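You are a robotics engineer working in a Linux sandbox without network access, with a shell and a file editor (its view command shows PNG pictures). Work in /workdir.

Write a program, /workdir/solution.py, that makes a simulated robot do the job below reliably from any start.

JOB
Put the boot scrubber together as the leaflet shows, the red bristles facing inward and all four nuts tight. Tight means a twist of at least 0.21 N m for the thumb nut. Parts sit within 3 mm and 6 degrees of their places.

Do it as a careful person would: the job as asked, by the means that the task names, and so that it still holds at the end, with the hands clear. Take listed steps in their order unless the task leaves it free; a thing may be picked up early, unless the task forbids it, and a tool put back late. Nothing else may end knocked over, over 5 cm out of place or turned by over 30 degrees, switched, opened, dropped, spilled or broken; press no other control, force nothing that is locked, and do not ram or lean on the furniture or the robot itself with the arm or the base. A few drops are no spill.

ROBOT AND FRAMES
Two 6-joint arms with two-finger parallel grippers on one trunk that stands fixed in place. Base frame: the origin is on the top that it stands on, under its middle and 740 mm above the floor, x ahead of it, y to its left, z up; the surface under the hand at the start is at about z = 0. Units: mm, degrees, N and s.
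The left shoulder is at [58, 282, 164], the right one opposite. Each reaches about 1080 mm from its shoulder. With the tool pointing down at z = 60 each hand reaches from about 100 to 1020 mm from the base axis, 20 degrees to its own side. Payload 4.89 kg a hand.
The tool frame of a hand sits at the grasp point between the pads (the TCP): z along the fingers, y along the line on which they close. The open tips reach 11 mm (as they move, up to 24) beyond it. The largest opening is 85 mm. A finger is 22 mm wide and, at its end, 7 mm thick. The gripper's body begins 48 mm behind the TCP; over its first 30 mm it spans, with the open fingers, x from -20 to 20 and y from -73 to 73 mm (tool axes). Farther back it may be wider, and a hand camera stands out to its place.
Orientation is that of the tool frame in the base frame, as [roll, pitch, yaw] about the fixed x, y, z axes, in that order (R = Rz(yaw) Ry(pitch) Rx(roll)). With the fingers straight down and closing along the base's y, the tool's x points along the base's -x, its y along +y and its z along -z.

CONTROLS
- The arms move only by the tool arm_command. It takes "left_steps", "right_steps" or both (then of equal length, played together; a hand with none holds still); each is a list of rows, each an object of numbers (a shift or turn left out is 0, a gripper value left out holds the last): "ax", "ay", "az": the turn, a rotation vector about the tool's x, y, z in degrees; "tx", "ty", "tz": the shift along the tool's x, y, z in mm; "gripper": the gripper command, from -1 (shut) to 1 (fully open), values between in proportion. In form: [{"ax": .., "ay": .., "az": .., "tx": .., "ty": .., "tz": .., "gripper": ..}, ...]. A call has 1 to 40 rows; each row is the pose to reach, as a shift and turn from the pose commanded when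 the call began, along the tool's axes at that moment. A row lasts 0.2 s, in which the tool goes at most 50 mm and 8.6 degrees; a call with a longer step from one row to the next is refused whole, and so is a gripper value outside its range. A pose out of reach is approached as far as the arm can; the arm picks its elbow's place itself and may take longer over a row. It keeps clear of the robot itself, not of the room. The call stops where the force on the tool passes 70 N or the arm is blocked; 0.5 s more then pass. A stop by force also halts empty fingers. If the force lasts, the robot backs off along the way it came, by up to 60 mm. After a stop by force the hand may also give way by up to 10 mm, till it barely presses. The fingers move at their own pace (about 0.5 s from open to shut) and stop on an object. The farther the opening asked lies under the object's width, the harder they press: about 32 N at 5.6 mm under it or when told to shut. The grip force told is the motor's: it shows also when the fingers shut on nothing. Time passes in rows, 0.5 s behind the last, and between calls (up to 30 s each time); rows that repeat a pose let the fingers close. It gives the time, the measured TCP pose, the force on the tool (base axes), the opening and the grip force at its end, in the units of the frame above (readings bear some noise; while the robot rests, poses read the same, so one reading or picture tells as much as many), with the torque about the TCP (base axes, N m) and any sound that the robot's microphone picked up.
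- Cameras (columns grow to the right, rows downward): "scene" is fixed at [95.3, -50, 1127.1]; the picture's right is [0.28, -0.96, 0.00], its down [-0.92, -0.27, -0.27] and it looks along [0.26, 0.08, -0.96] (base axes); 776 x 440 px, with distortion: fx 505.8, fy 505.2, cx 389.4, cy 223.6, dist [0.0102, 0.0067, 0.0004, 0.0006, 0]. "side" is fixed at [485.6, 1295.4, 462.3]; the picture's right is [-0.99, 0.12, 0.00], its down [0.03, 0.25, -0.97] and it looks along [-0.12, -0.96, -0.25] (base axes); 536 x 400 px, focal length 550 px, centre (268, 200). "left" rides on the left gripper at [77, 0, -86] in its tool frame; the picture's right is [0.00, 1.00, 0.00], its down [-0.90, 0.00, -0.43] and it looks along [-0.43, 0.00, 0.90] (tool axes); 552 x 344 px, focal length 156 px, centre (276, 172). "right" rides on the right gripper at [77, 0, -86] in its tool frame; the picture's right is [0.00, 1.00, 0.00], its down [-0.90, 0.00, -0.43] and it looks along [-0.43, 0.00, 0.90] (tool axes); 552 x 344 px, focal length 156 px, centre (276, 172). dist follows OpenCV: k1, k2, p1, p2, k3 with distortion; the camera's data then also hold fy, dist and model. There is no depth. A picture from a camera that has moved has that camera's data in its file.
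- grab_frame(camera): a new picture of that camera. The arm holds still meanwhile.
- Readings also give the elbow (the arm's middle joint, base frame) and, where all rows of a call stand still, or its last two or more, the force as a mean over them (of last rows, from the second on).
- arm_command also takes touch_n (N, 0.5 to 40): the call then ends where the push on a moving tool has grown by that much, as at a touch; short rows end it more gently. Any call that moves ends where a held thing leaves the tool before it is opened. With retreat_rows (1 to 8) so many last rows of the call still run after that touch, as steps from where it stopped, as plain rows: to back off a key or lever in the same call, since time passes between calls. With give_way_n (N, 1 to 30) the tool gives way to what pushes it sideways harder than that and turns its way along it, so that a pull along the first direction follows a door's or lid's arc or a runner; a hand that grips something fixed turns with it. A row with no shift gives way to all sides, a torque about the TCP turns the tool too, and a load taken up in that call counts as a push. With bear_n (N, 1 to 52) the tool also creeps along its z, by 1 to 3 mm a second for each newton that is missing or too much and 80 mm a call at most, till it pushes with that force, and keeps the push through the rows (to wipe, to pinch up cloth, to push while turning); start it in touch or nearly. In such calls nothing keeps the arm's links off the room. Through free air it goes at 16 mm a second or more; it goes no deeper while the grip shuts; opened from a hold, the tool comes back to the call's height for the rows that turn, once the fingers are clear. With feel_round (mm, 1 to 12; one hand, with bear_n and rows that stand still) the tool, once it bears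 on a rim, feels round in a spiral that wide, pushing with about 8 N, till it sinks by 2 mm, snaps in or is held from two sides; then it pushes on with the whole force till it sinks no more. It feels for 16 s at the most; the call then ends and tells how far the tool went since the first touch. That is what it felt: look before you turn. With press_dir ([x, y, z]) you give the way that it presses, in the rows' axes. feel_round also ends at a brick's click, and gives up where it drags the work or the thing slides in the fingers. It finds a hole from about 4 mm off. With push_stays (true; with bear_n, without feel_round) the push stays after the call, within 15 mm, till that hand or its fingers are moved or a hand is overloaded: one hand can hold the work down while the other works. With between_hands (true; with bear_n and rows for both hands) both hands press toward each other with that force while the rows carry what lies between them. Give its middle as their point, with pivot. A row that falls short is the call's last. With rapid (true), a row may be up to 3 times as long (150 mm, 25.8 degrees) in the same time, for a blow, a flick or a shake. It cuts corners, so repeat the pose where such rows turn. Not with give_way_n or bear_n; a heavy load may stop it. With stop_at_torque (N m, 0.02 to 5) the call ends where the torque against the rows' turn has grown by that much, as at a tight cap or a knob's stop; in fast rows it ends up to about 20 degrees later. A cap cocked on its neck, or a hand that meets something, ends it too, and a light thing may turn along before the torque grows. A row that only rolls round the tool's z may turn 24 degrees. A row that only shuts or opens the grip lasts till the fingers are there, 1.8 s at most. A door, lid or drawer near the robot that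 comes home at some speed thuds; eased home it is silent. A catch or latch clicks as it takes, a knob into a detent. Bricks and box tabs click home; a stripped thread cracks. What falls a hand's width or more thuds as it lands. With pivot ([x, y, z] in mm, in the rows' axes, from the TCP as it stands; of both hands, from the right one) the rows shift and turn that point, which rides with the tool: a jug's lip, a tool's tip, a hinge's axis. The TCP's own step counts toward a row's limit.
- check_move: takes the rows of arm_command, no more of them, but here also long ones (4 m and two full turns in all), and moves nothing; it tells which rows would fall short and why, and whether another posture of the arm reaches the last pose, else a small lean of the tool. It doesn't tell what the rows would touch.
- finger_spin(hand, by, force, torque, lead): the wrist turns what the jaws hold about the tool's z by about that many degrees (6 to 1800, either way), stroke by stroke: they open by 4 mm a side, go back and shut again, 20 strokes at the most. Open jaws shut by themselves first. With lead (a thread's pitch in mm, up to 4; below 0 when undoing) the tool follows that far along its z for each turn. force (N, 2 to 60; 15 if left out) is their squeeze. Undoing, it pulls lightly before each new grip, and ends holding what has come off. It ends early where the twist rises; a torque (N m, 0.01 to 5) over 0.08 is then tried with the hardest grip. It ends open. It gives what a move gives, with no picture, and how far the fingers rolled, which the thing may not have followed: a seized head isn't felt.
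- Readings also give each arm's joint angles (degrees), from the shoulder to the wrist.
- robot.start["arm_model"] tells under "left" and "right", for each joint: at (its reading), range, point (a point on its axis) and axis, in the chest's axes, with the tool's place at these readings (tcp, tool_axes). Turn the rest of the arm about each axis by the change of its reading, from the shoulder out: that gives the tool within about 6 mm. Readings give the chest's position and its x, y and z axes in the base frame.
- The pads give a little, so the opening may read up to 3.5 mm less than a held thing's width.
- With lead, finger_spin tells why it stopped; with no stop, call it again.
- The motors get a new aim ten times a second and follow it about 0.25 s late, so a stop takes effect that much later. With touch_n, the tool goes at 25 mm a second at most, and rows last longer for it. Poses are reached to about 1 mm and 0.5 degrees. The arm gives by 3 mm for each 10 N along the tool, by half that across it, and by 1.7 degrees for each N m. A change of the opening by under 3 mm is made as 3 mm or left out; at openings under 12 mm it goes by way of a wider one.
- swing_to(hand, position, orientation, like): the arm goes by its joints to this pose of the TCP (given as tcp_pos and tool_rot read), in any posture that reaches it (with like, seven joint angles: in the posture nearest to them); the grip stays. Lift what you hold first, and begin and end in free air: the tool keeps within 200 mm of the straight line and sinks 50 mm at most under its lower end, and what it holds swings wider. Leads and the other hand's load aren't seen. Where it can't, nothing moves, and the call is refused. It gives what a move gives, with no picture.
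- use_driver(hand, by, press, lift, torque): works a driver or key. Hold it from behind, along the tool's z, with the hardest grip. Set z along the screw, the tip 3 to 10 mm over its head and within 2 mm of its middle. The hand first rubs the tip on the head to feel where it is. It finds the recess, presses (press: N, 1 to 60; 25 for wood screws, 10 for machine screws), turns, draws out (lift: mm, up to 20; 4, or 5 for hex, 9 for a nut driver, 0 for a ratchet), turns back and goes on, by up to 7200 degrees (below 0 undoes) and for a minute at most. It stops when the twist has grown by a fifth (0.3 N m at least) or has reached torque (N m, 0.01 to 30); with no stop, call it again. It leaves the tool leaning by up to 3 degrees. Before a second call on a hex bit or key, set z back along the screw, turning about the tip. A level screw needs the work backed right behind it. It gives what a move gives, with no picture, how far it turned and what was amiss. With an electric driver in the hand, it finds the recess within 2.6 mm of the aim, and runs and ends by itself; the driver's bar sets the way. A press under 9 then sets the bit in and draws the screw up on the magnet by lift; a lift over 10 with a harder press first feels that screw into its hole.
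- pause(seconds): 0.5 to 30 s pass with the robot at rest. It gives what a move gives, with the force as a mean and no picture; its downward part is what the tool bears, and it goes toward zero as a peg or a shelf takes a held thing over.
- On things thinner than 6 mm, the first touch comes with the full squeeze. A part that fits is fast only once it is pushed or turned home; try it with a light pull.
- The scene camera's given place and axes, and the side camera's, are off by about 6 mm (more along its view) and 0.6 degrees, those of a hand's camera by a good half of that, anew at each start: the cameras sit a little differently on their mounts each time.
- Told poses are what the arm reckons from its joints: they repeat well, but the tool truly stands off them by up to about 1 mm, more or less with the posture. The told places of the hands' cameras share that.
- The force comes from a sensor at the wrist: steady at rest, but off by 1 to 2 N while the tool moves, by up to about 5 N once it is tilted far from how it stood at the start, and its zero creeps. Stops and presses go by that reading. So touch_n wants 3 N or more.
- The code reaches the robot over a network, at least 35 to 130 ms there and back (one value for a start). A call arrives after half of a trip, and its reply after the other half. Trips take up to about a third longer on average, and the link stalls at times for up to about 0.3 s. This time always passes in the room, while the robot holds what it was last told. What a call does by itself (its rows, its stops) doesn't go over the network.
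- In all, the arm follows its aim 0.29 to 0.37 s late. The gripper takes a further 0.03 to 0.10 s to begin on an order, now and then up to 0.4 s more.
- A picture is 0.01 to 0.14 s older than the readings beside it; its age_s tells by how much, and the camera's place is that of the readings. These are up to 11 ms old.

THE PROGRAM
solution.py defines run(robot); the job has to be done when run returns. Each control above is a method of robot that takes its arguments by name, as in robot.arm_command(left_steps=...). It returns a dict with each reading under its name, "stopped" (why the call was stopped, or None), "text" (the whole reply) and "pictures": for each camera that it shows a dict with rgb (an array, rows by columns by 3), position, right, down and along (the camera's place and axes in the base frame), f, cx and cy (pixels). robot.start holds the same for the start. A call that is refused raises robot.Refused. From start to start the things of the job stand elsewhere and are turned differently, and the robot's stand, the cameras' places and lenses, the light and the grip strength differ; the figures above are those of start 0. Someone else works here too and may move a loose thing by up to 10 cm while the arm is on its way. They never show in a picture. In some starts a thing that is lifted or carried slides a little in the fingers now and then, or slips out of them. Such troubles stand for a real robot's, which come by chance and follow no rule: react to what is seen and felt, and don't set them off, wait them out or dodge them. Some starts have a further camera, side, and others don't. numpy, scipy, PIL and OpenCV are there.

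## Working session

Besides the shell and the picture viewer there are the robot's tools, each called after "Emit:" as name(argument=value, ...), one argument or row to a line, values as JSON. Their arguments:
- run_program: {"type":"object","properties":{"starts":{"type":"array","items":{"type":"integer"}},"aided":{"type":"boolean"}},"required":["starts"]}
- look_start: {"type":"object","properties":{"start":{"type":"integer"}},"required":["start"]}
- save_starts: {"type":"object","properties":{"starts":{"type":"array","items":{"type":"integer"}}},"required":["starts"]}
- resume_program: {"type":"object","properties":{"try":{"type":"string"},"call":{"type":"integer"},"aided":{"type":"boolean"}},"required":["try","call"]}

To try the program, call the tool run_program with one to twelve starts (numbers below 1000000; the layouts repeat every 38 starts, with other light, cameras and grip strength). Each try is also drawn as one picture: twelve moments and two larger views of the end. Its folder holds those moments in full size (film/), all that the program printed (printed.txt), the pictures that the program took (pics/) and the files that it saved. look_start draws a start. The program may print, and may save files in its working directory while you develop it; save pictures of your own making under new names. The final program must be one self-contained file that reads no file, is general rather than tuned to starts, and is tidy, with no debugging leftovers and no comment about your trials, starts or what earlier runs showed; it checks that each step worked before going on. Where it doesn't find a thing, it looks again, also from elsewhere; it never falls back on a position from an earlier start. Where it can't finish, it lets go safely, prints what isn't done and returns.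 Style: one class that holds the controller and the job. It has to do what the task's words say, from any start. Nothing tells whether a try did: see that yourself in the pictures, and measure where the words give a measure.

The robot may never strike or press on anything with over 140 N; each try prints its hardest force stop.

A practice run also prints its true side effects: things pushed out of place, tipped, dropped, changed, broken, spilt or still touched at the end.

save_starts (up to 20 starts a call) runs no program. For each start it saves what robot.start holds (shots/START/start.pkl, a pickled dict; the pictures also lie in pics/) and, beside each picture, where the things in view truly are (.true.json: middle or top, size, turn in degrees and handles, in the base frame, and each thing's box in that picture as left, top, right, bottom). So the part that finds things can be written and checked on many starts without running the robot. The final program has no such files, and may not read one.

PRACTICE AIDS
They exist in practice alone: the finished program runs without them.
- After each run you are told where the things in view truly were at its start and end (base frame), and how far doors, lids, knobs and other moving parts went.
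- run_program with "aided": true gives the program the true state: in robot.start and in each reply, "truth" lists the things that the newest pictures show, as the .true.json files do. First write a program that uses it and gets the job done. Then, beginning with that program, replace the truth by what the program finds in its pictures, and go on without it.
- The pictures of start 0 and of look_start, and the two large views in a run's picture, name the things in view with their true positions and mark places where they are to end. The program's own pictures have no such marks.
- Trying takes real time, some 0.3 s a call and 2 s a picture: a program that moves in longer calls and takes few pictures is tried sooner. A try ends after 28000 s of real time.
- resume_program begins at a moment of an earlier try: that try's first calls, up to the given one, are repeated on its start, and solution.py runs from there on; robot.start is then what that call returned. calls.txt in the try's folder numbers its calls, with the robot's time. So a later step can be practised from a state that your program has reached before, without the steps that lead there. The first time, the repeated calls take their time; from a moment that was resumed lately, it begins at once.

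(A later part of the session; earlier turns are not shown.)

```bash
cd /workdir && cat src/b2_find.py src/c_class.py
```

```text
def resting(kind, period, width=0, tip=0.0, pitch=0, roll=0, releases=(), extra=(), glint=0.0, **leeway):
    """One way in which a thing can lie on a level surface; its pose is given from the point under its middle.

    period: the turn after which it looks the same; width: across the fingers; tip: the height to which
    they reach down; releases: each a pitch and roll at which to let go of it so that it lies better;
    glint: the share of its look that is reflections, which the model doesn't draw; leeway: see likeness.
    """
    model = MODELS[kind] + list(extra)
    corners = corners_of(placed(model, frame(pitch=pitch, roll=roll)))
    low, high = corners.min(0), corners.max(0)
    return Record(kind=kind, model=model, pose=frame(*-(low + high)[:2] / 2, -low[2], 0, pitch, roll), size=high - low,
                  period=period, width=width, tip=tip, upright=not (pitch or roll), glint=glint, leeway=leeway,
                  releases=[*releases, (pitch, roll)], cell=np.clip(norm(high - low) / 45, 1.6, 6), stencils={})


BASE = resting("base", 360)
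IN_HOLDER = resting("mud plate", 180, 5, 29.5, releases=[(0, 45), (0, -45)], extra=placed(MODELS["holder"], frame(z=-HOLDER_FLOOR)))
RESTS = [
    resting("sole brush", 180, 36, 11),
    resting("sole brush", 360, 45, 20, roll=95, releases=[(0, 30)]),
    resting("sole brush", 180, 36, 24, roll=180, releases=[(0, 118), (0, -118)]),
    IN_HOLDER,
    resting("mud plate", 180, 5, 23.5, releases=[(0, 45), (0, -45)], noise=25 * NOISE),
    resting("mud plate", 360, 52, 0.3, roll=90, glint=0.27, noise=NOISE / 8, sheen=0.85, cap=0.08,
            extra=[box("bench", 126, 0.2, 7, 45, y=2.5), box("shade", 150, 0.2, -5, 57, y=-2.4)]),
    resting("spacer sleeve", 1, 22, 28),
    resting("spacer sleeve", 180, 22, 3, pitch=90, releases=[(0, 0), (180, 0)], glint=0.27, noise=8 * NOISE),
    resting("side brush", 360, 54, 9.5),
    resting("side brush", 180, 36, 14, roll=90, releases=[(0, 30), (0, 150)]),
    resting("side brush", 180, 36, 30, roll=-90, releases=[(0, -30), (0, -150)]),
    resting("thumb nut", 1, 33, 3.5),
    resting("thumb nut", 360, 33, 4, pitch=90, releases=[(0, 0)]),
    resting("thumb nut", 1, 33, 1, roll=180, releases=[(90, 0), (-90, 0)]),
]


def upright(kind, pose):
    return Record(kind=kind, rest=next(rest for rest in RESTS if rest.kind == kind), pose=pose)


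def grasp_states(part, leans=(0,), slides=(0,), lift=0):
    """Tool states that hold the part where it lies, with the fingers' lowest corners at the same height."""
    rest = part.rest
    local = np.array([[slide, 0, rest.tip + lift + 10 + 7 * np.sin(np.radians(abs(lean))), turn, lean, 0]
                      for turn in range(0, 360, 15 if rest.period == 1 else 180) for lean in leans for slide in slides])
    states = state_of(part.pose @ np.linalg.inv(rest.pose) @ tool_frame(backed(local, tip_reach(rest.width) - 10)))
    states = np.concatenate([states + [0, 0, 0, turn, 0, 0] for turn in (-360, 0, 360)])
    return states[np.abs(states[:, 3]) < 290]


def middle_of(part):
    return apply(part.pose, [0, 0, KIT[part.kind].size[2] / 2])


def floor_of(part):
    """The height of what the part lies on."""
    return (part.pose @ np.linalg.inv(part.rest.pose))[2, 3]


def solids_of(things):
    return [solid for thing in things for solid in placed(thing.rest.model, thing.pose)]


def stencils(rest, ground):
    """How the thing looks from straight above on a ground of this brightness, for each of its turns."""
    if ground not in rest.stencils:
        reach = int(norm(rest.size[:2]) / 2 / rest.cell) + 4
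        cells = np.dstack(np.meshgrid(*[np.arange(-reach, reach + 1)] * 2))
        above = Record(told=frame(z=1e4, roll=180), mount=np.zeros(6), focal=1e4 / rest.cell, centre=reach,
                       rays=np.dstack([cells * rest.cell / 1e4, np.ones(cells.shape[:2])]))
        for yaw in range(0, rest.period, 12):
            depth, faces = cast(above, placed(rest.model, frame(yaw=yaw) @ rest.pose))
            zone = grown(np.isfinite(depth), 3)
            pattern = blurred((COLOURS[faces // 3] - ground * COLOURS[0]) * np.isfinite(depth)[..., None], 0.8)
            pattern = (pattern - pattern[zone].mean(0) * (rest.size[0] < 100)) * zone[..., None]
            rest.stencils.setdefault(ground, []).append((yaw, pattern / np.linalg.norm(pattern), zone.astype(np.float32)))
    return rest.stencils[ground]


def sample(view, image, points):
    """What the image shows at a grid of points, 0 where they are out of sight."""
    pixels = project(view, points).astype(np.float32)
    return cv2.remap((image.T * view.valid.T).T.astype(np.float32), pixels, None, cv2.INTER_LINEAR)


def guesses(view, new, rest, middle, radius, floor, count):
    """The poses at which the new part of the picture, laid flat, looks most like the thing."""
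    ground = 0.25 if floor > BASE_TOP else 1.0
    news = capped(view.image - ground * COLOURS[0], rest.leeway.get("cap", 10.0) / ground ** 2) * new[..., None]
    steps = np.arange(-radius - rest.size[0] / 2, radius + rest.size[0] / 2, rest.cell)
    height = floor + rest.size[2] * (1 if rest.period == 1 or rest.size[1] < 10 else 0.1 if rest.kind == "base" else 0.5)
    grid = np.dstack([*np.meshgrid(middle[0] + steps, middle[1] - steps), np.full((len(steps),) * 2, height)])
    flat = sample(view, news, grid)
    energy = (flat ** 2).sum(-1) + 0.002
    scores = np.array([cv2.matchTemplate(np.pad(flat, [(len(zone) // 2,) * 2] * 2 + [(0, 0)]), pattern, cv2.TM_CCORR)
                       / np.sqrt(cv2.filter2D(energy, -1, zone)) for _, pattern, zone in stencils(rest, ground)])
    best = scores.max(0) * (norm(grid[..., :2] - middle[:2]) < radius) * on_bench(grid)
    peaks = np.argwhere((best == ndimage.maximum_filter(best, 15)) & (best > 0.2))
    for row, column in sorted(peaks, key=lambda peak: -best[tuple(peak)])[:count]:
        yaw = stencils(rest, ground)[scores[:, row, column].argmax()][0]
        turns = range(0, rest.period, 90 if rest.kind == "base" else 180)
        for turn, slide in itertools.product(turns, range(-60, 61, 20) if rest.size[1] < 10 else [0]):
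            yield frame(*grid[row, column, :2], floor, yaw + turn) @ frame(x=slide) @ rest.pose


def on_bench(points):
    return (np.abs(points[..., :2] - BENCH_MIDDLE) < BENCH_HALF).all(-1)


def find_things(view, rests, scene, middle, radius, floors=(0.0,), count=6):
    """Whatever the view may show round the middle, apart from the known scene."""
    depth, faces = cast(view, scene)
    new = np.isinf(depth) | (norm(blurred(view.image - COLOURS[faces // 3], 1.5)) > 0.3)
    found = []
    for rest, floor in itertools.product(rests, floors):
        for pose in guesses(view, new, rest, middle, radius, floor, count):
            pose = align([view], rest.model, pose, sliding(pose, rest.period > 1), scene,
                         (4, 3, 3, 2, 1.4, 1, 1) if rest.size[0] > 100 else (2, 1.4, 1, 1, 1), cap=rest.leeway.get("cap", 10.0))
            solids = placed(rest.model, pose)
            score = likeness(view, solids, scene, **rest.leeway)
            score = max(score, min(score / (1 - rest.glint), CLEAR))
            if score > FAINT and (rest.size[0] > 100 or in_sight(view, solids) > 0.8):
                found.append(Record(kind=rest.kind, rest=rest, pose=pose, score=score, stray=False))
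    return found


def merged(view, known, found):
    """The known and the newly found things; of two that claim the same part of the picture, the surer one."""
    things = known + found
    covers = [np.isfinite(cast(view, solids_of([thing]))[0]) for thing in things]
    areas = np.array([cover.sum() + 1 for cover in covers])
    kept = []
    for i in np.argsort([-thing.score for thing in things] - 0.05 * np.log(areas)):
        share = 0.03 if things[i].rest.size[1] < 10 else 0.4
        if all(max(i, k) < len(known) or (covers[i] & covers[k]).sum() < share * min(areas[i], areas[k]) for k in kept):
            kept.append(i)
    return [things[i] for i in kept]


def find_leaflet(views):
    """How sure, and the frame of the leaflet's lower edge: where its paper is brighter than the bench and the drawings."""
    half = LEAFLET_SIZE[0] / 2
    pairs = [((0, y, 7), (0, y, -7)) for y in np.linspace(12 - half, half - 12, 8)]
    pairs += [((0, side * (half - 6), z), (0, side * (half + 7), z)) for side in (-1, 1) for z in (15, 60, 110, 160)]
    pairs += [((0, y + right, z + up), (0, y, z)) for y in (-150, -50, 50, 150) for z in (62, 192)
              for right, up in ((-50, 38), (50, 38), (30, -38))]
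    bright, dark = np.array(pairs, float).transpose(1, 0, 2)
    best = (0.0, frame(510))
    for step, spans, yaws in ((7, (25, 50), (-8, -4, 0, 4, 8)), (2, (6, 6), range(-3, 4))):
        places = best[1][:3, 3] + step * np.array(list(itertools.product(*[range(-n, n + 1) for n in spans], [0])))
        for yaw in yaw_of(best[1]) + np.array(yaws):
            both = [places[:, None] + apply(frame(yaw=yaw, pitch=LEAFLET_LEAN), points) for points in (bright, dark)]
            contrast, count = 0, 0
            for view in views:
                paper, beside = (sample(view, view.image[..., 0] + 1, points) for points in both)
                seen = np.minimum(paper, beside) > 1
                contrast += seen * np.clip(np.minimum(paper - beside, paper - 1.4) / 0.12, -1, 1)
                count += seen
            scores = (contrast / (count + 0.3)).mean(1)
            best = max(best, (scores.max(), frame(*places[scores.argmax()], yaw)), key=lambda pair: pair[0])
    return best


def imprint(view, solids):
    """Points on and just round the solids, in the tool frame, and how they look."""
    match = compare(view, solids, [], 1.0)
    every = np.s_[::len(match.points) // 1500 + 1]
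    points = apply(camera_of(view), match.points[every])
    return Record(points=apply(np.linalg.inv(view.tool), points), looks=sample(view, detail(view), points[None])[0])


def detail(view):
    return blurred(view.image, 0.9) - 0.8 * blurred(view.image, 4)


def slip(view, before, is_round):
    """The move in the tool frame that a held thing has plainly made since its imprint was taken."""
    image, best = detail(view), np.array([0.0, 7.0, 0.0])
    for step, spans in ((1.5, (2, 10, 6)), (0.5, (3, 4, 3))):
        spans = np.multiply(spans, [not is_round, 1, not is_round])
        tries = best + step * np.array(list(itertools.product(*[range(-n, n + 1) for n in spans])))
        moves = [frame(x, 0, z + 12, pitch=pitch) @ frame(z=-12) for x, z, pitch in tries]
        looks = sample(view, image, np.array([apply(view.tool @ move, before.points) for move in moves]))
        now, then = (unit((a - a.mean(-2, keepdims=True)).reshape(-1, before.looks.size)) for a in (looks, before.looks))
        scores = now @ then[0] - np.abs(tries) @ [0.008, 0.002, 0.008]
        best = tries[scores.argmax()]
    x, z, pitch = best * (np.abs(best) >= 2) * (scores.max() > FAINT)
    return frame(x, 0, z + 12, pitch=pitch) @ frame(z=-12)


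class BootScrubberJob:
    def __init__(self, robot):
        self.robot = robot
        self.reading = dict(robot.start)
        self.state = {hand: self.measured_state(hand) for hand in SIDE}
        self.load = dict.fromkeys(SIDE)
        self.mount = {hand: np.zeros(6) for hand in SIDE}
        self.base = {}
        self.leaflet = self.holder = None
        self.loose, self.fitted, self.hunt = [], [], None
        self.knocked = False
        self.begin_search(np.r_[BENCH_MIDDLE, 0])

    # ---------------------------------------------------------------- driving the arms

    def call(self, control, **arguments):
        reply = getattr(self.robot, control)(**arguments)
        self.reading.update(reply)
        return reply

    def measured_state(self, hand):
        state = state_of(frame(*self.reading[hand + "_tcp_pos"], *self.reading[hand + "_tool_rot"][::-1]))
        joints = self.reading[hand + "_joint angles"]
        unwound = SIDE[hand] * (joints[6] - joints[0])
        state[3] = unwound + wrap(state[3] - unwound)
        return state

    def width(self, hand):
        return self.reading[hand + "_gripper_width"]

    def holds(self, hand):
        """Whether the fingers are still as far apart as their load is wide."""
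        load = self.load[hand]
        return load is not None and 0.75 * load.rest.width - 2 < self.width(hand) < load.rest.width + 5

    def rows(self, hand, states):
        start, axes = self.state[hand], tool_axes(self.state[hand])
        shifts = (states[:, :3] - start[:3]) @ axes
        turns = Rotation.from_matrix(axes.T @ tool_axes(states)).as_rotvec(degrees=True)
        for before, turn in zip(turns, turns[1:]):
            turn[:] = min(turn, turn - 360 * unit(turn), key=lambda same: norm(same - before))
        return [dict(zip(("tx", "ty", "tz", "ax", "ay", "az"), row)) for row in np.c_[shifts, turns].tolist()]

    def move(self, hand, goal, step=45.0, opening=None, **options):
        """Goes straight to the goal; tells whether it got there."""
        states = sampled([self.state[hand], goal], step, 8.0)
        for batch in np.array_split(states, len(states) // (21 if step > 10 else 40) + 1):
            rows = self.rows(hand, batch)
            if opening is not None:
                rows[0]["gripper"] = 2 * opening / WIDE_OPEN - 1
            reply = self.call("arm_command", **{hand + "_steps": rows}, **options)
            reached = self.measured_state(hand)
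            if reply["stopped"] or np.abs(reached - batch[-1]).max() > 6:
                self.state[hand] = reached
                return False
            self.state[hand] = batch[-1]
        return True

    def feel_toward(self, hand, goal, force=6.0):
        """Goes slowly and stops at a touch; tells whether it got to the goal without one."""
        return self.move(hand, goal, step=4.5, touch_n=force)

    def settle(self, hand):
        self.call("pause", seconds=0.5)
        self.state[hand] = self.measured_state(hand)

    def grip(self, hand, opening):
        self.call("arm_command", **{hand + "_steps": [{"gripper": 2 * opening / WIDE_OPEN - 1}]})

    def let_go(self, hand, spare=7.0, back=75.0):
        self.grip(hand, max(self.load[hand].rest.width, self.width(hand)) + spare)
        self.load[hand] = None
        self.move(hand, backed(self.state[hand], back), step=15.0)

    # ---------------------------------------------------------------- keeping clear

    def arm_room(self, hand, states, opening, load=None):
        """By how much each state keeps clear of the joints' ends and of the robot itself."""
        arm = arm_links(hand, states)
        half = opening / 2
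        balls = [(0, 0, z, 44) for z in (-90, -130, -170)] + [(0, 0, -255, 34), (86, 0, -100, 11)]
        balls += [(0, side * y, z, 17) for side in (-1, 1) for y, z in ((half - 1, 2), (half + 11, -28), (half / 2 + 36, -67))]
        balls = np.r_[balls, load_balls(load) - [0, 0, 0, 10]]
        points = np.r_[carried(states, balls) * [1, SIDE[hand], 1], [arm.knee, arm.knee - 145 * arm.inward]]
        radii = np.r_[balls[:, 3], 47, 54][:, None]
        gaps = [(segment_distance(points, a, b) - radii).min(0) - r for a, b, r in arm.trunk]
        return np.minimum(np.min(gaps, axis=0) - 15, 2 * arm.slack)

    def obstacles(self, hand, skip=None):
        """Boxes (frame of the underside, size, round or not) around everything on the bench."""
        boxes = [(part.pose, KIT[part.kind].size, KIT[part.kind].round) for part in self.loose if part is not skip]
        if self.base:
            base = self.base[hand]
            boxes += [(base @ frame(*seat), KIT[kind].size, KIT[kind].round) for kind, seat in self.fitted]
            boxes += [(base @ frame(x, y), (9, 9, STUD_TOP), True) for x, y in STUDS]
            boxes += [(base @ frame(y=-20.5), (250, 225, BASE_TOP), False), (base @ frame(y=-106), (152, 17, 36), False)]
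        holders = [part.pose @ frame(z=-HOLDER_FLOOR) for part in self.loose if part.rest is IN_HOLDER]
        for holder in holders + [self.holder] * (self.holder is not None):
            boxes += [(holder, (160, 40, HOLDER_FLOOR), False), (holder, (152, 16, 24), False)]
        if self.leaflet is not None:
            boxes += [(self.leaflet @ frame(pitch=LEAFLET_LEAN), (16, LEAFLET_SIZE[0] + 20, LEAFLET_SIZE[1] + 15), False),
                      (self.leaflet @ frame(x=135), (110, LEAFLET_SIZE[0], 150), False),
                      (frame(x=self.leaflet[0, 3] + 395), (400, 4000, 1500), False)]
        return boxes

    def clearance(self, hand, points, skip=None):
        """How far each point is from the nearest thing on the bench."""
        room = np.full(points.shape[:-1], 200.0)
        for pose, size, is_round in self.obstacles(hand, skip):
            half = np.array(size) / 2
            local = (points - pose[:3, 3]) @ pose[:3, :3] - half * UP
            beyond = np.abs(local) - half
            if is_round:
                beyond = np.stack([norm(local[..., :2]) - half[0], beyond[..., 2]], -1)
            room = np.minimum(room, norm(np.maximum(beyond, 0)) + np.minimum(beyond.max(-1), 0))
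        return room

    def hand_room(self, hand, states, opening, load=None, skip=None):
        """By how much the hand, its load, the wrist and the shoulder keep clear of the things."""
        arm, balls = arm_links(hand, states), np.r_[hand_balls(opening), load_balls(load)]
        joints = np.array([arm.knee, arm.knee - 145 * arm.inward, SHOULDER + 158 * arm.inward]) * [1, SIDE[hand], 1]
        room = self.clearance(hand, np.r_[carried(states, balls), joints], skip)
        return (room - np.r_[balls[:, 3], 60, 60, 46][:, None]).min(0)

    def routes(self, hand, start, goal, opening):
        """Simple ways to the goal that pass over the things; short ones that also clear the studs come first."""
        load = self.load[hand]
        hubs = [None] + [mirrored([x, y, 0, 0, 0, 0], hand) for x, y in ((330, 200), (400, 420), (230, 130), (330, 650))]
        ways = [[start, goal]]
        for height, hub, rise, sink in itertools.product((0, 130, 160, 195, 260, 330), hubs, (1, 0), (1, 0)):
            height = height or max(start[2], goal[2])
            way = [start] + [raised(start, height - start[2])] * (rise * int(height > start[2] + 2))
            if hub is not None:
                way.append(np.r_[hub[:2], height, (start[3] + goal[3]) / 2, 0, 0])
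            ways.append(way + [raised(goal, height - goal[2])] * (sink * int(height > goal[2] + 2)) + [goal])
        ways = {np.array(way).tobytes(): way for way in ways}.values()
        low_ways = []
        for way in sorted(ways, key=effort):
            states = np.r_[[start], sampled(way, 10.0, 5.0)]
            away = [norm((states - end)[:, :2]) + np.abs(states - end)[:, 3:].sum(1) for end in (start, goal)]
            low = lowest(states, np.r_[hand_balls(opening), load_balls(load)])
            climb = np.minimum(low[0] + 3 * np.maximum(away[0] - 6, 0), low[-1] + 3 * np.maximum(away[1] - 6, 0)) - 1
            if (low < np.minimum(climb, OVER_PARTS + (SAG if load else 0))).any():
                continue
            room = self.arm_room(hand, states, opening, load)
            if room.min() < min(8, room[0] - 1, room[-1] - 1):
                continue
            room = self.hand_room(hand, states, opening, load)
            spare = np.minimum(min(room[0] - 2, 3) + 0.25 * away[0], min(room[-1] - 2, 3) + 0.25 * away[1])
            if (room < np.minimum(spare, 18)).any():
                continue
            if norm((goal - start)[:2]) < 130 or (low >= np.minimum(climb, OVER_STUDS)).all():
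                yield way
            else:
                low_ways.append(way)
        yield from low_ways

    def way_out(self, hand, state, opening):
        """A state near a cramped one, from which the hand can rise freely."""
        def freedom(end):
            states = sampled([state, end, raised(end, 100)], 10.0, 5.0)
            room = np.minimum(*(check(hand, states, opening, self.load[hand]) for check in (self.arm_room, self.hand_room)))
            return min(room.min(), 20) + np.minimum(room, 20).mean()

        return max((state + np.r_[reach * frame(yaw=yaw)[:2, 0], rise, 0, 0, 0]
                    for reach, rise in ((1, 30), (50, 50), (50, 15), (110, 30)) for yaw in range(0, 360, 30)), key=freedom)

    def way_to(self, hand, goal, opening, onward=()):
        """The first route that the controller would follow, also on to the onward states; or None."""
        def ways(start, wide):
            yield from itertools.islice(self.routes(hand, start, goal, wide), 6)
            for middle in self.routes(hand, self.way_out(hand, start, wide), self.way_out(hand, goal, wide), wide):
                yield [start, *middle, goal]

        for way in itertools.islice(ways(self.state[hand], max(self.width(hand), opening or 0)), 9):
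            rows = self.rows(hand, sampled([*way, *onward], 150.0, 45.0))
            if "would fall short" not in self.robot.check_move(**{hand + "_steps": rows})["text"]:
                return way[1:]
        return None

    def travel(self, hand, goal, opening=None, onward=()):
        """Takes the hand to the goal with the other one out of the way; tells whether it got there."""
        if goal[1] * SIDE[hand] < PARK[1] and not self.load[other_hand(hand)]:
            self.park(other_hand(hand))
        way = self.way_to(hand, goal, opening, onward)
        care = {"step": 5.0, "touch_n": 15} if self.knocked else {}
        if way is None or all(self.move(hand, state, opening=opening, **care) for state in way):
            return way is not None
        self.knocked |= any(words in str(self.reading["stopped"]) for words in ("passed its limit", "was blocked"))
        return False

    def park(self, hand):
        if self.state[hand][1] * SIDE[hand] < PARK[1] - 10:
            self.travel(hand, mirrored(PARK, hand))
```

```bash
cd /workdir && cat src/d_plan.py src/e_look.py
```

```text
    # ---------------------------------------------------------------- choosing grasps and places

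    def rate_grasps(self, hand, part, states):
        """A merit for each way to take the part (below 0: not possible) and the opening to come with."""
        merit, openings = np.full(len(states), -1.0), np.zeros(len(states))
        for spare in (18, 12, 8):
            opening = part.rest.width + spare
            approach = [backed(states, by) for by in (0, 20, 45, 75)]
            arm = np.min([self.arm_room(hand, s, opening) for s in approach], axis=0)
            keep = np.flatnonzero((arm > 0) & (lowest(states, hand_balls(opening)) > 1))
            if not len(keep):
                continue
            room = np.min([self.hand_room(hand, s[keep], opening, skip=part) for s in approach], axis=0)
            value = 50 + 3 * np.minimum(room, 7) + 0.3 * np.minimum(room, 25) + np.minimum(arm[keep], 15) + 0.7 * spare
            better = (value > merit[keep]) & (room > 1)
            merit[keep[better]], openings[keep[better]] = value[better], opening
        return merit, openings

    def seat_states(self, hand, kind, seat, held):
        """The tool states that put a part, held like this, into the seat; the best come first."""
        spec = KIT[kind]
        states = holding_states(self.base[hand] @ frame(*seat), held, spec.period)
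        opening, turns = (50, (-70, -45, -20, 0, 20)) if kind == "thumb nut" else (spec.size[1] + 7, (0,))
        passed = [states + [0, 0, z, turn, 0, 0] for z in (0, spec.entry + HOVER - seat[2]) for turn in turns]
        arm = np.min([self.arm_room(hand, s, opening) for s in passed], axis=0)
        room = np.min([self.hand_room(hand, s, opening) for s in passed], axis=0)
        merit = 3 * np.minimum(room, 12) + np.minimum(arm, 25) - np.abs(states[:, 3] - self.state[hand][3]) / 30
        return [states[i] for i in np.argsort(-merit) if arm[i] > 0 and room[i] > -3]

    def grasps(self, hand, part, seat):
        """Ways to take the part: first those that serve to fit it, then those that serve to set it aside."""
        rest = part.rest
        standing = rest.upright and abs(floor_of(part)) < 0.01
        leans, slides = [-45, 45, *range(-50, 51, 10)], (0,) if KIT[part.kind].round else range(-57, 58, 19)
        for variety in [()] * int(standing) + [(leans, slides), (leans, slides, min(9, rest.size[2] - rest.tip - 9))]:
            states, plain = grasp_states(part, *variety), not variety
            merit, openings = self.rate_grasps(hand, part, states)
            fingers = tool_axes(states)[..., 2]
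            turned = [fingers @ part.pose[:3, :3] @ frame(0, 0, 0, 0, *release)[2, :3] for release in rest.releases[:-1]]
            steep = -np.maximum(fingers[:, 2], -1 if rest.upright or not turned else np.min(turned, axis=0))
            merit *= 1 - np.arccos(np.clip(steep, 0, 1)) / 2.5 - norm((states[:, :3] - middle_of(part))[:, :2]) / 800
            order = np.argsort(np.abs(states[:, 3] - self.state[hand][3]) / 30 - merit)
            offered = []
            for i in order[merit[order] > 0]:
                if len(offered) > 4 or any(norm(states[i] - state) < 18 for state in offered):
                    continue
                held = np.linalg.inv(tool_frame(states[i])) @ part.pose
                direct = plain or part.kind == "mud plate" and tilt_of(part.pose) < 10
                if not direct or self.seat_states(hand, part.kind, seat, held):
                    offered.append(states[i])
                    yield Record(state=states[i], opening=openings[i], held=held, direct=direct, merit=merit[i] + 100 * plain)

    def aside_states(self, hand, pitch, roll):
        """States that set the load down with this pitch and roll on a free part of the bench; the best come first."""
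        load = self.load[hand]
        opening = load.rest.width + 7
        turns = holding_states(frame(pitch=pitch, roll=roll), load.held, 30)
        under_part, under_hand = (lowest(turns[:1], balls)[0] for balls in (load_balls(load), hand_balls(opening)))
        if tool_axes(turns[0])[2, 2] > -0.35 or under_hand < under_part - 9:
            return []
        spots = np.array(list(itertools.product(range(170, 530, 25), range(-450, 451, 25), [10])), float)
        spots = spots[norm(np.abs(spots[:, :2]) - SHOULDER[:2]) > 290]
        free = self.clearance(hand, spots) - max(KIT[load.kind].size) / 2
        worth = np.minimum(free, 45) - norm(spots[:, :2] - self.state[hand][:2]) / 15
        best = np.argsort(-worth)[:24]
        states = np.concatenate([turns + [x, y, -min(under_part, under_hand - 1.5), 0, 0, 0] for x, y, _ in spots[best]])
        passed = [states, raised(states, 70), backed(states, 75)]
        arm = np.min([self.arm_room(hand, s, opening, load) for s in passed], axis=0)
        room = np.min([self.hand_room(hand, s, opening, load) for s in passed], axis=0)
        merit = (np.repeat(worth[best], len(turns)) + 2 * np.minimum(room, 30) + np.minimum(arm, 40)
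                 - np.abs(states[:, 3] - self.state[hand][3]) / 20)
        return [states[i] for i in np.argsort(-merit) if arm[i] > 5 and room[i] > 8]

    def free_direction(self, hand, part):
        """The shift along the bench that takes the part farthest from its neighbours and from the robot."""
        outline = apply(part.pose, load_balls(Record(kind=part.kind, held=np.eye(4)))[:, :3])
        shifts = np.array([frame(yaw=yaw)[:3, 0] * 70 for yaw in range(0, 360, 20)])
        passed = outline + np.linspace(shifts / 5, shifts, 5)[:, :, None]
        ends = middle_of(part) + shifts
        merit = (np.minimum(self.clearance(hand, passed, part).min(-1), 30).mean(0)
                 + np.minimum(norm(np.abs(ends[:, :2]) - SHOULDER[:2]), 280) / 5 - norm(ends[:, :2] - BENCH_MIDDLE) / 30)
        return shifts[merit.argmax()]

    def viewpoints(self, hand, point, heights, offsets, heading):
        """Upright states from which the camera has the point in clear view; the best come first.

        The camera is one of the heights above the point, which lies one of the offsets toward the fingers.
        """
        headings = wrap(heading) + np.arange(-360, 361, 15)
        options = np.array(list(itertools.product(range(len(heights)), range(len(offsets)), headings)))
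        states = np.zeros((len(options), 6))
        states[:, 3] = options[:, 2]
        axes = tool_axes(states)
        height, offset = (np.take(values, options[:, i].astype(int)) for i, values in enumerate((heights, offsets)))
        eye = point + height[:, None] * UP + offset[:, None] * axes[..., 0]
        states[:, :3] = eye - axes @ CAMERA
        good = ((self.arm_room(hand, states, WIDE_OPEN, self.load[hand]) > 10) & (states[:, 2] > OVER_PARTS + 11)
                & (self.hand_room(hand, states, WIDE_OPEN, self.load[hand]) > 15))
        sight = np.linspace(point, eye, 8) * [1, SIDE[hand], 1]
        for a, b, radius in arm_links(hand, states).trunk:
            good &= segment_distance(sight[1:], a, b).min(0) > radius + 12
        cost = (60 * options[:, 0] + 45 * options[:, 1] + np.abs(wrap(options[:, 2] - heading))
                + np.abs(options[:, 2] - heading) / 20)
        return [states[i] for i in np.argsort(cost) if good[i]]

    # ---------------------------------------------------------------- looking

    def assembly(self):
        """The base and what has been fitted to it, in the frame of the base."""
        return MODELS["base"] + [solid for kind, seat in self.fitted for solid in placed(MODELS[kind], frame(*seat))]

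    def backdrop(self):
        solids = [] if self.holder is None else placed(MODELS["holder"], self.holder)
        if self.leaflet is not None:
            solids += placed(MODELS["leaflet"], self.leaflet @ frame(pitch=LEAFLET_LEAN))
        return solids

    def scene(self, hand):
        return self.backdrop() + (placed(self.assembly(), self.base[hand]) if self.base else [])

    def view_of(self, hand, picture):
        body = [solid for side in SIDE for solid in arm_solids(side, self.state[side])]
        return make_view(picture, self.mount[hand], tool_frame(self.state[hand]), self.width(hand), body, self.scene(hand))

    def look(self, hand):
        self.settle(hand)
        return self.view_of(hand, self.call("grab_frame", camera=hand)["pictures"][hand])

    def look_from(self, hand, states):
        """A view from the first of the states that the hand gets to, or None."""
        for state in states[:3] + states[3:30:6]:
            if self.travel(hand, state, None if self.load[hand] else WIDE_OPEN):
                return self.look(hand)
        return None

    def get_bearings(self):
        """Finds the leaflet and, roughly, the base."""
        pictures = self.robot.start["pictures"]
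        views = [self.view_of(hand, pictures[camera]) for hand, camera in [*zip(SIDE, SIDE), ("left", "scene")]]
        for y, hand in itertools.product((330, 150, 0), SIDE):
            sureness, self.leaflet = find_leaflet(views)
            bases = [base for view in views for base in find_things(view, [BASE], self.backdrop(), BENCH_MIDDLE, 380, count=2)
                     if base.score > LIKELY]
            if bases:
                self.base = dict.fromkeys(SIDE, max(bases, key=lambda base: base.score).pose)
            if bases and sureness > FAINT:
                return
            self.leaflet = None
            view = self.look_from(hand, [mirrored([330, y, z, 0, 0, 0], hand) for z in (320, 380)])
            views += [view] if view else []
        raise RuntimeError("the base or the leaflet was not found")

    def spot_base(self, hand):
        """Finds the base anew in one view from above, and gives that view."""
        middle = self.base[hand][:3, 3]
        view = self.look_from(hand, self.viewpoints(hand, middle, (340, 400), (80, 140), self.state[hand][3]))
        found = find_things(view, [BASE], self.backdrop(), middle, 160, count=2) if view else []
        if found:
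            self.base[hand] = max(found, key=lambda thing: thing.score).pose
        return view

    def locate_base(self, hand, mount=None):
        """Measures the base from all round; the mount of the hand's camera is measured too if it is given."""
        views = [self.spot_base(hand)]
        base = self.base[hand]
        aims = [(turn, (0, 0, BASE_TOP), (260, 330, 400), (60, 20, 120)) for turn in (0, 180)]
        aims += [(-90 * np.sign(y), (x, y, STUD_TOP), (125, 160, 200, 250), (45, 0, 90)) for x, y in STUDS]
        for turn, point, heights, offsets in sorted(aims, key=lambda aim: SIDE[hand] * wrap(yaw_of(base) + aim[0])):
            views.append(self.look_from(hand, self.viewpoints(hand, apply(base, point), heights, offsets, wrap(yaw_of(base) + turn))))
        views = [view for view in views if view]
        base = align(views, self.assembly(), base, sliding(base), self.backdrop(), (6, 5, 4, 3, 2, 1.4, 1, 1, 1), mount)
        scores = [likeness(view, placed(self.assembly(), base), self.backdrop()) for view in views]
        if len(views) < 3 or np.median(scores) < TRACE:
            raise RuntimeError("the base could not be measured")
        self.base[hand] = base

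    def survey(self, hand):
        """Notes the parts on the hand's side of the bench."""
        views = [self.look_from(hand, [mirrored(raised(state, by), hand) for by in (0, 60)]) for state in LOOKOUTS]
        self.locate_base(hand, self.mount[hand])
        for view in filter(None, views):
            self.review(hand, view, view.told[:3, 3], 340)

    def needed(self, kind):
        return len(KIT[kind].seats) - sum(kind == other for other, _ in self.fitted)

    def forget(self, part):
        self.loose = [other for other in self.loose if other is not part]

    def misses(self, part):
        """How often such a part was expected there in vain."""
        return sum(part.kind == old.kind and norm((middle_of(part) - middle_of(old))[:2]) < 30 for old in self.hunt.vacant)

    def review(self, hand, view, middle, radius, fallen=None):
        """Brings the loose parts up to date with the view round the middle.

        A kind that may have fallen is looked for in every way that it can lie, also on the base and the holder.
        """
        def close(part):
            return norm(middle_of(part) - view.told[:3, 3]) < 230

        def over(place, size, part):
            return (np.abs(apply(np.linalg.inv(place), middle_of(part))[:2]) < np.divide(size, 2)[:2]).all()

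        def credible(part):
            middle = middle_of(part)
            behind, beside = apply(np.linalg.inv(self.leaflet), middle)[:2]
            twins = [apply(self.base[hand], seat[:3]) + UP * KIT[kind].size[2] / 2 for kind, seat in self.fitted if kind == part.kind]
            return (part.score > (LIKELY if close(part) else 0.48) + 0.12 * max(self.misses(part) - 1, 0)
                    and behind < 150 * (abs(beside) > LEAFLET_SIZE[0] / 2) and all(norm(middle - twin) > 22 for twin in twins)
                    and (middle[2] > BASE_TOP or not over(place, BASE.size, part)))

        rests = [rest for rest in RESTS if self.needed(rest.kind) and (rest.upright or rest.kind == fallen)
                 and (rest.kind != "mud plate" or (rest is IN_HOLDER) == (self.holder is None))]
        for part in self.loose:
            if (close(part) and norm((middle_of(part) - middle)[:2]) < radius - 20 and not part.stray
                    and any(part.rest is rest for rest in rests) and in_sight(view, solids_of([part])) > 0.85):
                self.forget(part)
        scene, place = self.scene(hand), self.base[hand] @ np.linalg.inv(BASE.pose)
        found = find_things(view, rests, scene, middle, radius, count=radius // 55)
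        tops = {seat[2] + KIT[kind].size[2] for kind, seat in self.fitted if "brush" in kind}
        for support, size, floors in ((place, BASE.size, {10, 21} | tops), (self.holder, np.array([160, 40]), {8, 21})):
            if fallen and support is not None and norm((support[:3, 3] - middle)[:2]) < radius + 120:
                found += [part for part in find_things(view, [rest for rest in rests if rest.kind == fallen], scene,
                                                       support[:3, 3], size[0] / 2 + 90, floors, count=3)
                          if over(support, size + KIT[fallen].size[0], part)]
        self.loose = merged(view, self.loose, list(filter(credible, found)))

    def begin_search(self, point):
        self.hunt = Record(focus=point, turns=[0, 150], visits=np.zeros(len(SEARCH_SPOTS)), vacant=[])

    def search(self, kind, views=0):
        """Looks on until enough parts of the kind are known, but at least so many times.

        It looks at the focus from two sides, and then goes over the whole bench twice.
        """
        hunt = self.hunt
        while views > 0 or sum(part.kind == kind for part in self.loose) < self.needed(kind):
            sweeps = hunt.visits.min()
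            if hunt.turns:
                point, turn = hunt.focus * [1, 1, 0], hunt.turns.pop(0)
            elif sweeps < 2:
                if hunt.visits.max() == sweeps == 1:
                    hunt.vacant = []
                spot = np.argmin(norm(SEARCH_SPOTS - hunt.focus) + 1e4 * hunt.visits)
                point, turn = SEARCH_SPOTS[spot] + sweeps * np.array([-70, 100, 0]), 60 * sweeps
                hunt.visits[spot] += 1
            else:
                return
            hand = max(SIDE, key=lambda side: SIDE[side] * (point[1] - self.state[side][1] / 5))
            view = self.look_from(hand, self.viewpoints(hand, point, (250, 320, 400), (30, 90, 170), self.state[hand][3] + turn))
            if view:
                known = [part for part in self.loose if not part.stray]
                self.review(hand, view, point, 240, kind)
                for part in self.loose:
                    part.stray = not any(part.rest is old.rest and apart(part.pose, old.pose) < 20 for old in known)
                views -= 1

    def inspect(self, hand, part, heading):
        """The part as a close look shows it, or None if it isn't there."""
        top, heading = middle_of(part) + UP * part.rest.size[2] / 2, heading + 100 * self.misses(part)
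        view = self.look_from(hand, self.viewpoints(hand, top, (135, 175, 225, 300), (35, 77, 120, 0), heading))
        self.forget(part)
        if view:
            self.review(hand, view, top, 170, part.kind if part.stray or not part.rest.upright else None)
        again = [other for other in self.loose if other.kind == part.kind and norm((middle_of(other) - top)[:2]) < 35]
        if not again:
            self.hunt.vacant.append(part)
            self.hunt.focus, self.hunt.turns = top, [0, 150]
            return None
        seen = min(again, key=lambda other: norm(middle_of(other) - top))
        seen.stray = part.stray
        if seen.stray:
            self.measure_tilt(hand, seen, view)
        return seen

    def measure_tilt(self, hand, part, view):
        """Finds out with a second view whether a fallen part lies on or against something."""
        other = self.look_from(hand, self.viewpoints(hand, middle_of(part), (160, 200, 250), (90, 50), self.state[hand][3] + 120))
        if other:
            scene = self.scene(hand) + solids_of([thing for thing in self.loose if thing is not part])
            ray, half = middle_of(part) - view.told[:3, 3], KIT[part.kind].size[2] / 2
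            starts = [frame(*(rise * ray / ray[2])) @ part.pose @ frame(z=half, pitch=pitch) @ frame(z=-half)
                      for rise in (-12, 0, 12, 24) for pitch in (-25, 0, 25)]
            poses = [align([view, other], part.rest.model, start, np.eye(6)[:5 if KIT[part.kind].round else 6], scene,
                           (5, 4, 4, 3, 3, 2, 2, 1.4, 1.4, 1, 1)) for start in starts]
            level, *scores = (sum(likeness(each, placed(part.rest.model, pose), scene, **part.rest.leeway)
                                  for each in (view, other)) for pose in [part.pose] + poses)
            tilted, pose = max(scores), poses[np.argmax(scores)]
            if tilted > level + 0.04 and (tilt_of(pose @ np.linalg.inv(part.pose)) > 8 or abs((pose - part.pose)[2, 3]) > 4):
                part.pose = pose

    def shows(self, hand, view, model, pose, within, turning=True):
        """Whether the view, as far as it can tell, agrees that the model is at the pose."""
        scene = self.scene(hand) + solids_of([part for part in self.loose if part.pose is not pose])
        if in_sight(view, placed(model, pose)) < 0.3:
            return True
        seen = align([view], model, pose, sliding(pose, turning), scene, (2, 2, 1.4, 1))
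        return apart(seen, pose) < within and likeness(view, placed(model, seen), scene) > FAINT

    def base_stayed(self, hand, view):
        load, base = self.load[hand], self.base[hand]
        scene = self.backdrop() + solids_of(self.loose) + placed(MODELS[load.kind], view.tool @ load.held)
        seen = align([view], self.assembly(), base, sliding(base), scene, (6, 5, 4, 3, 2))
        return apart(seen, base) < 6 and likeness(view, placed(self.assembly(), seen), scene) > TRACE
```

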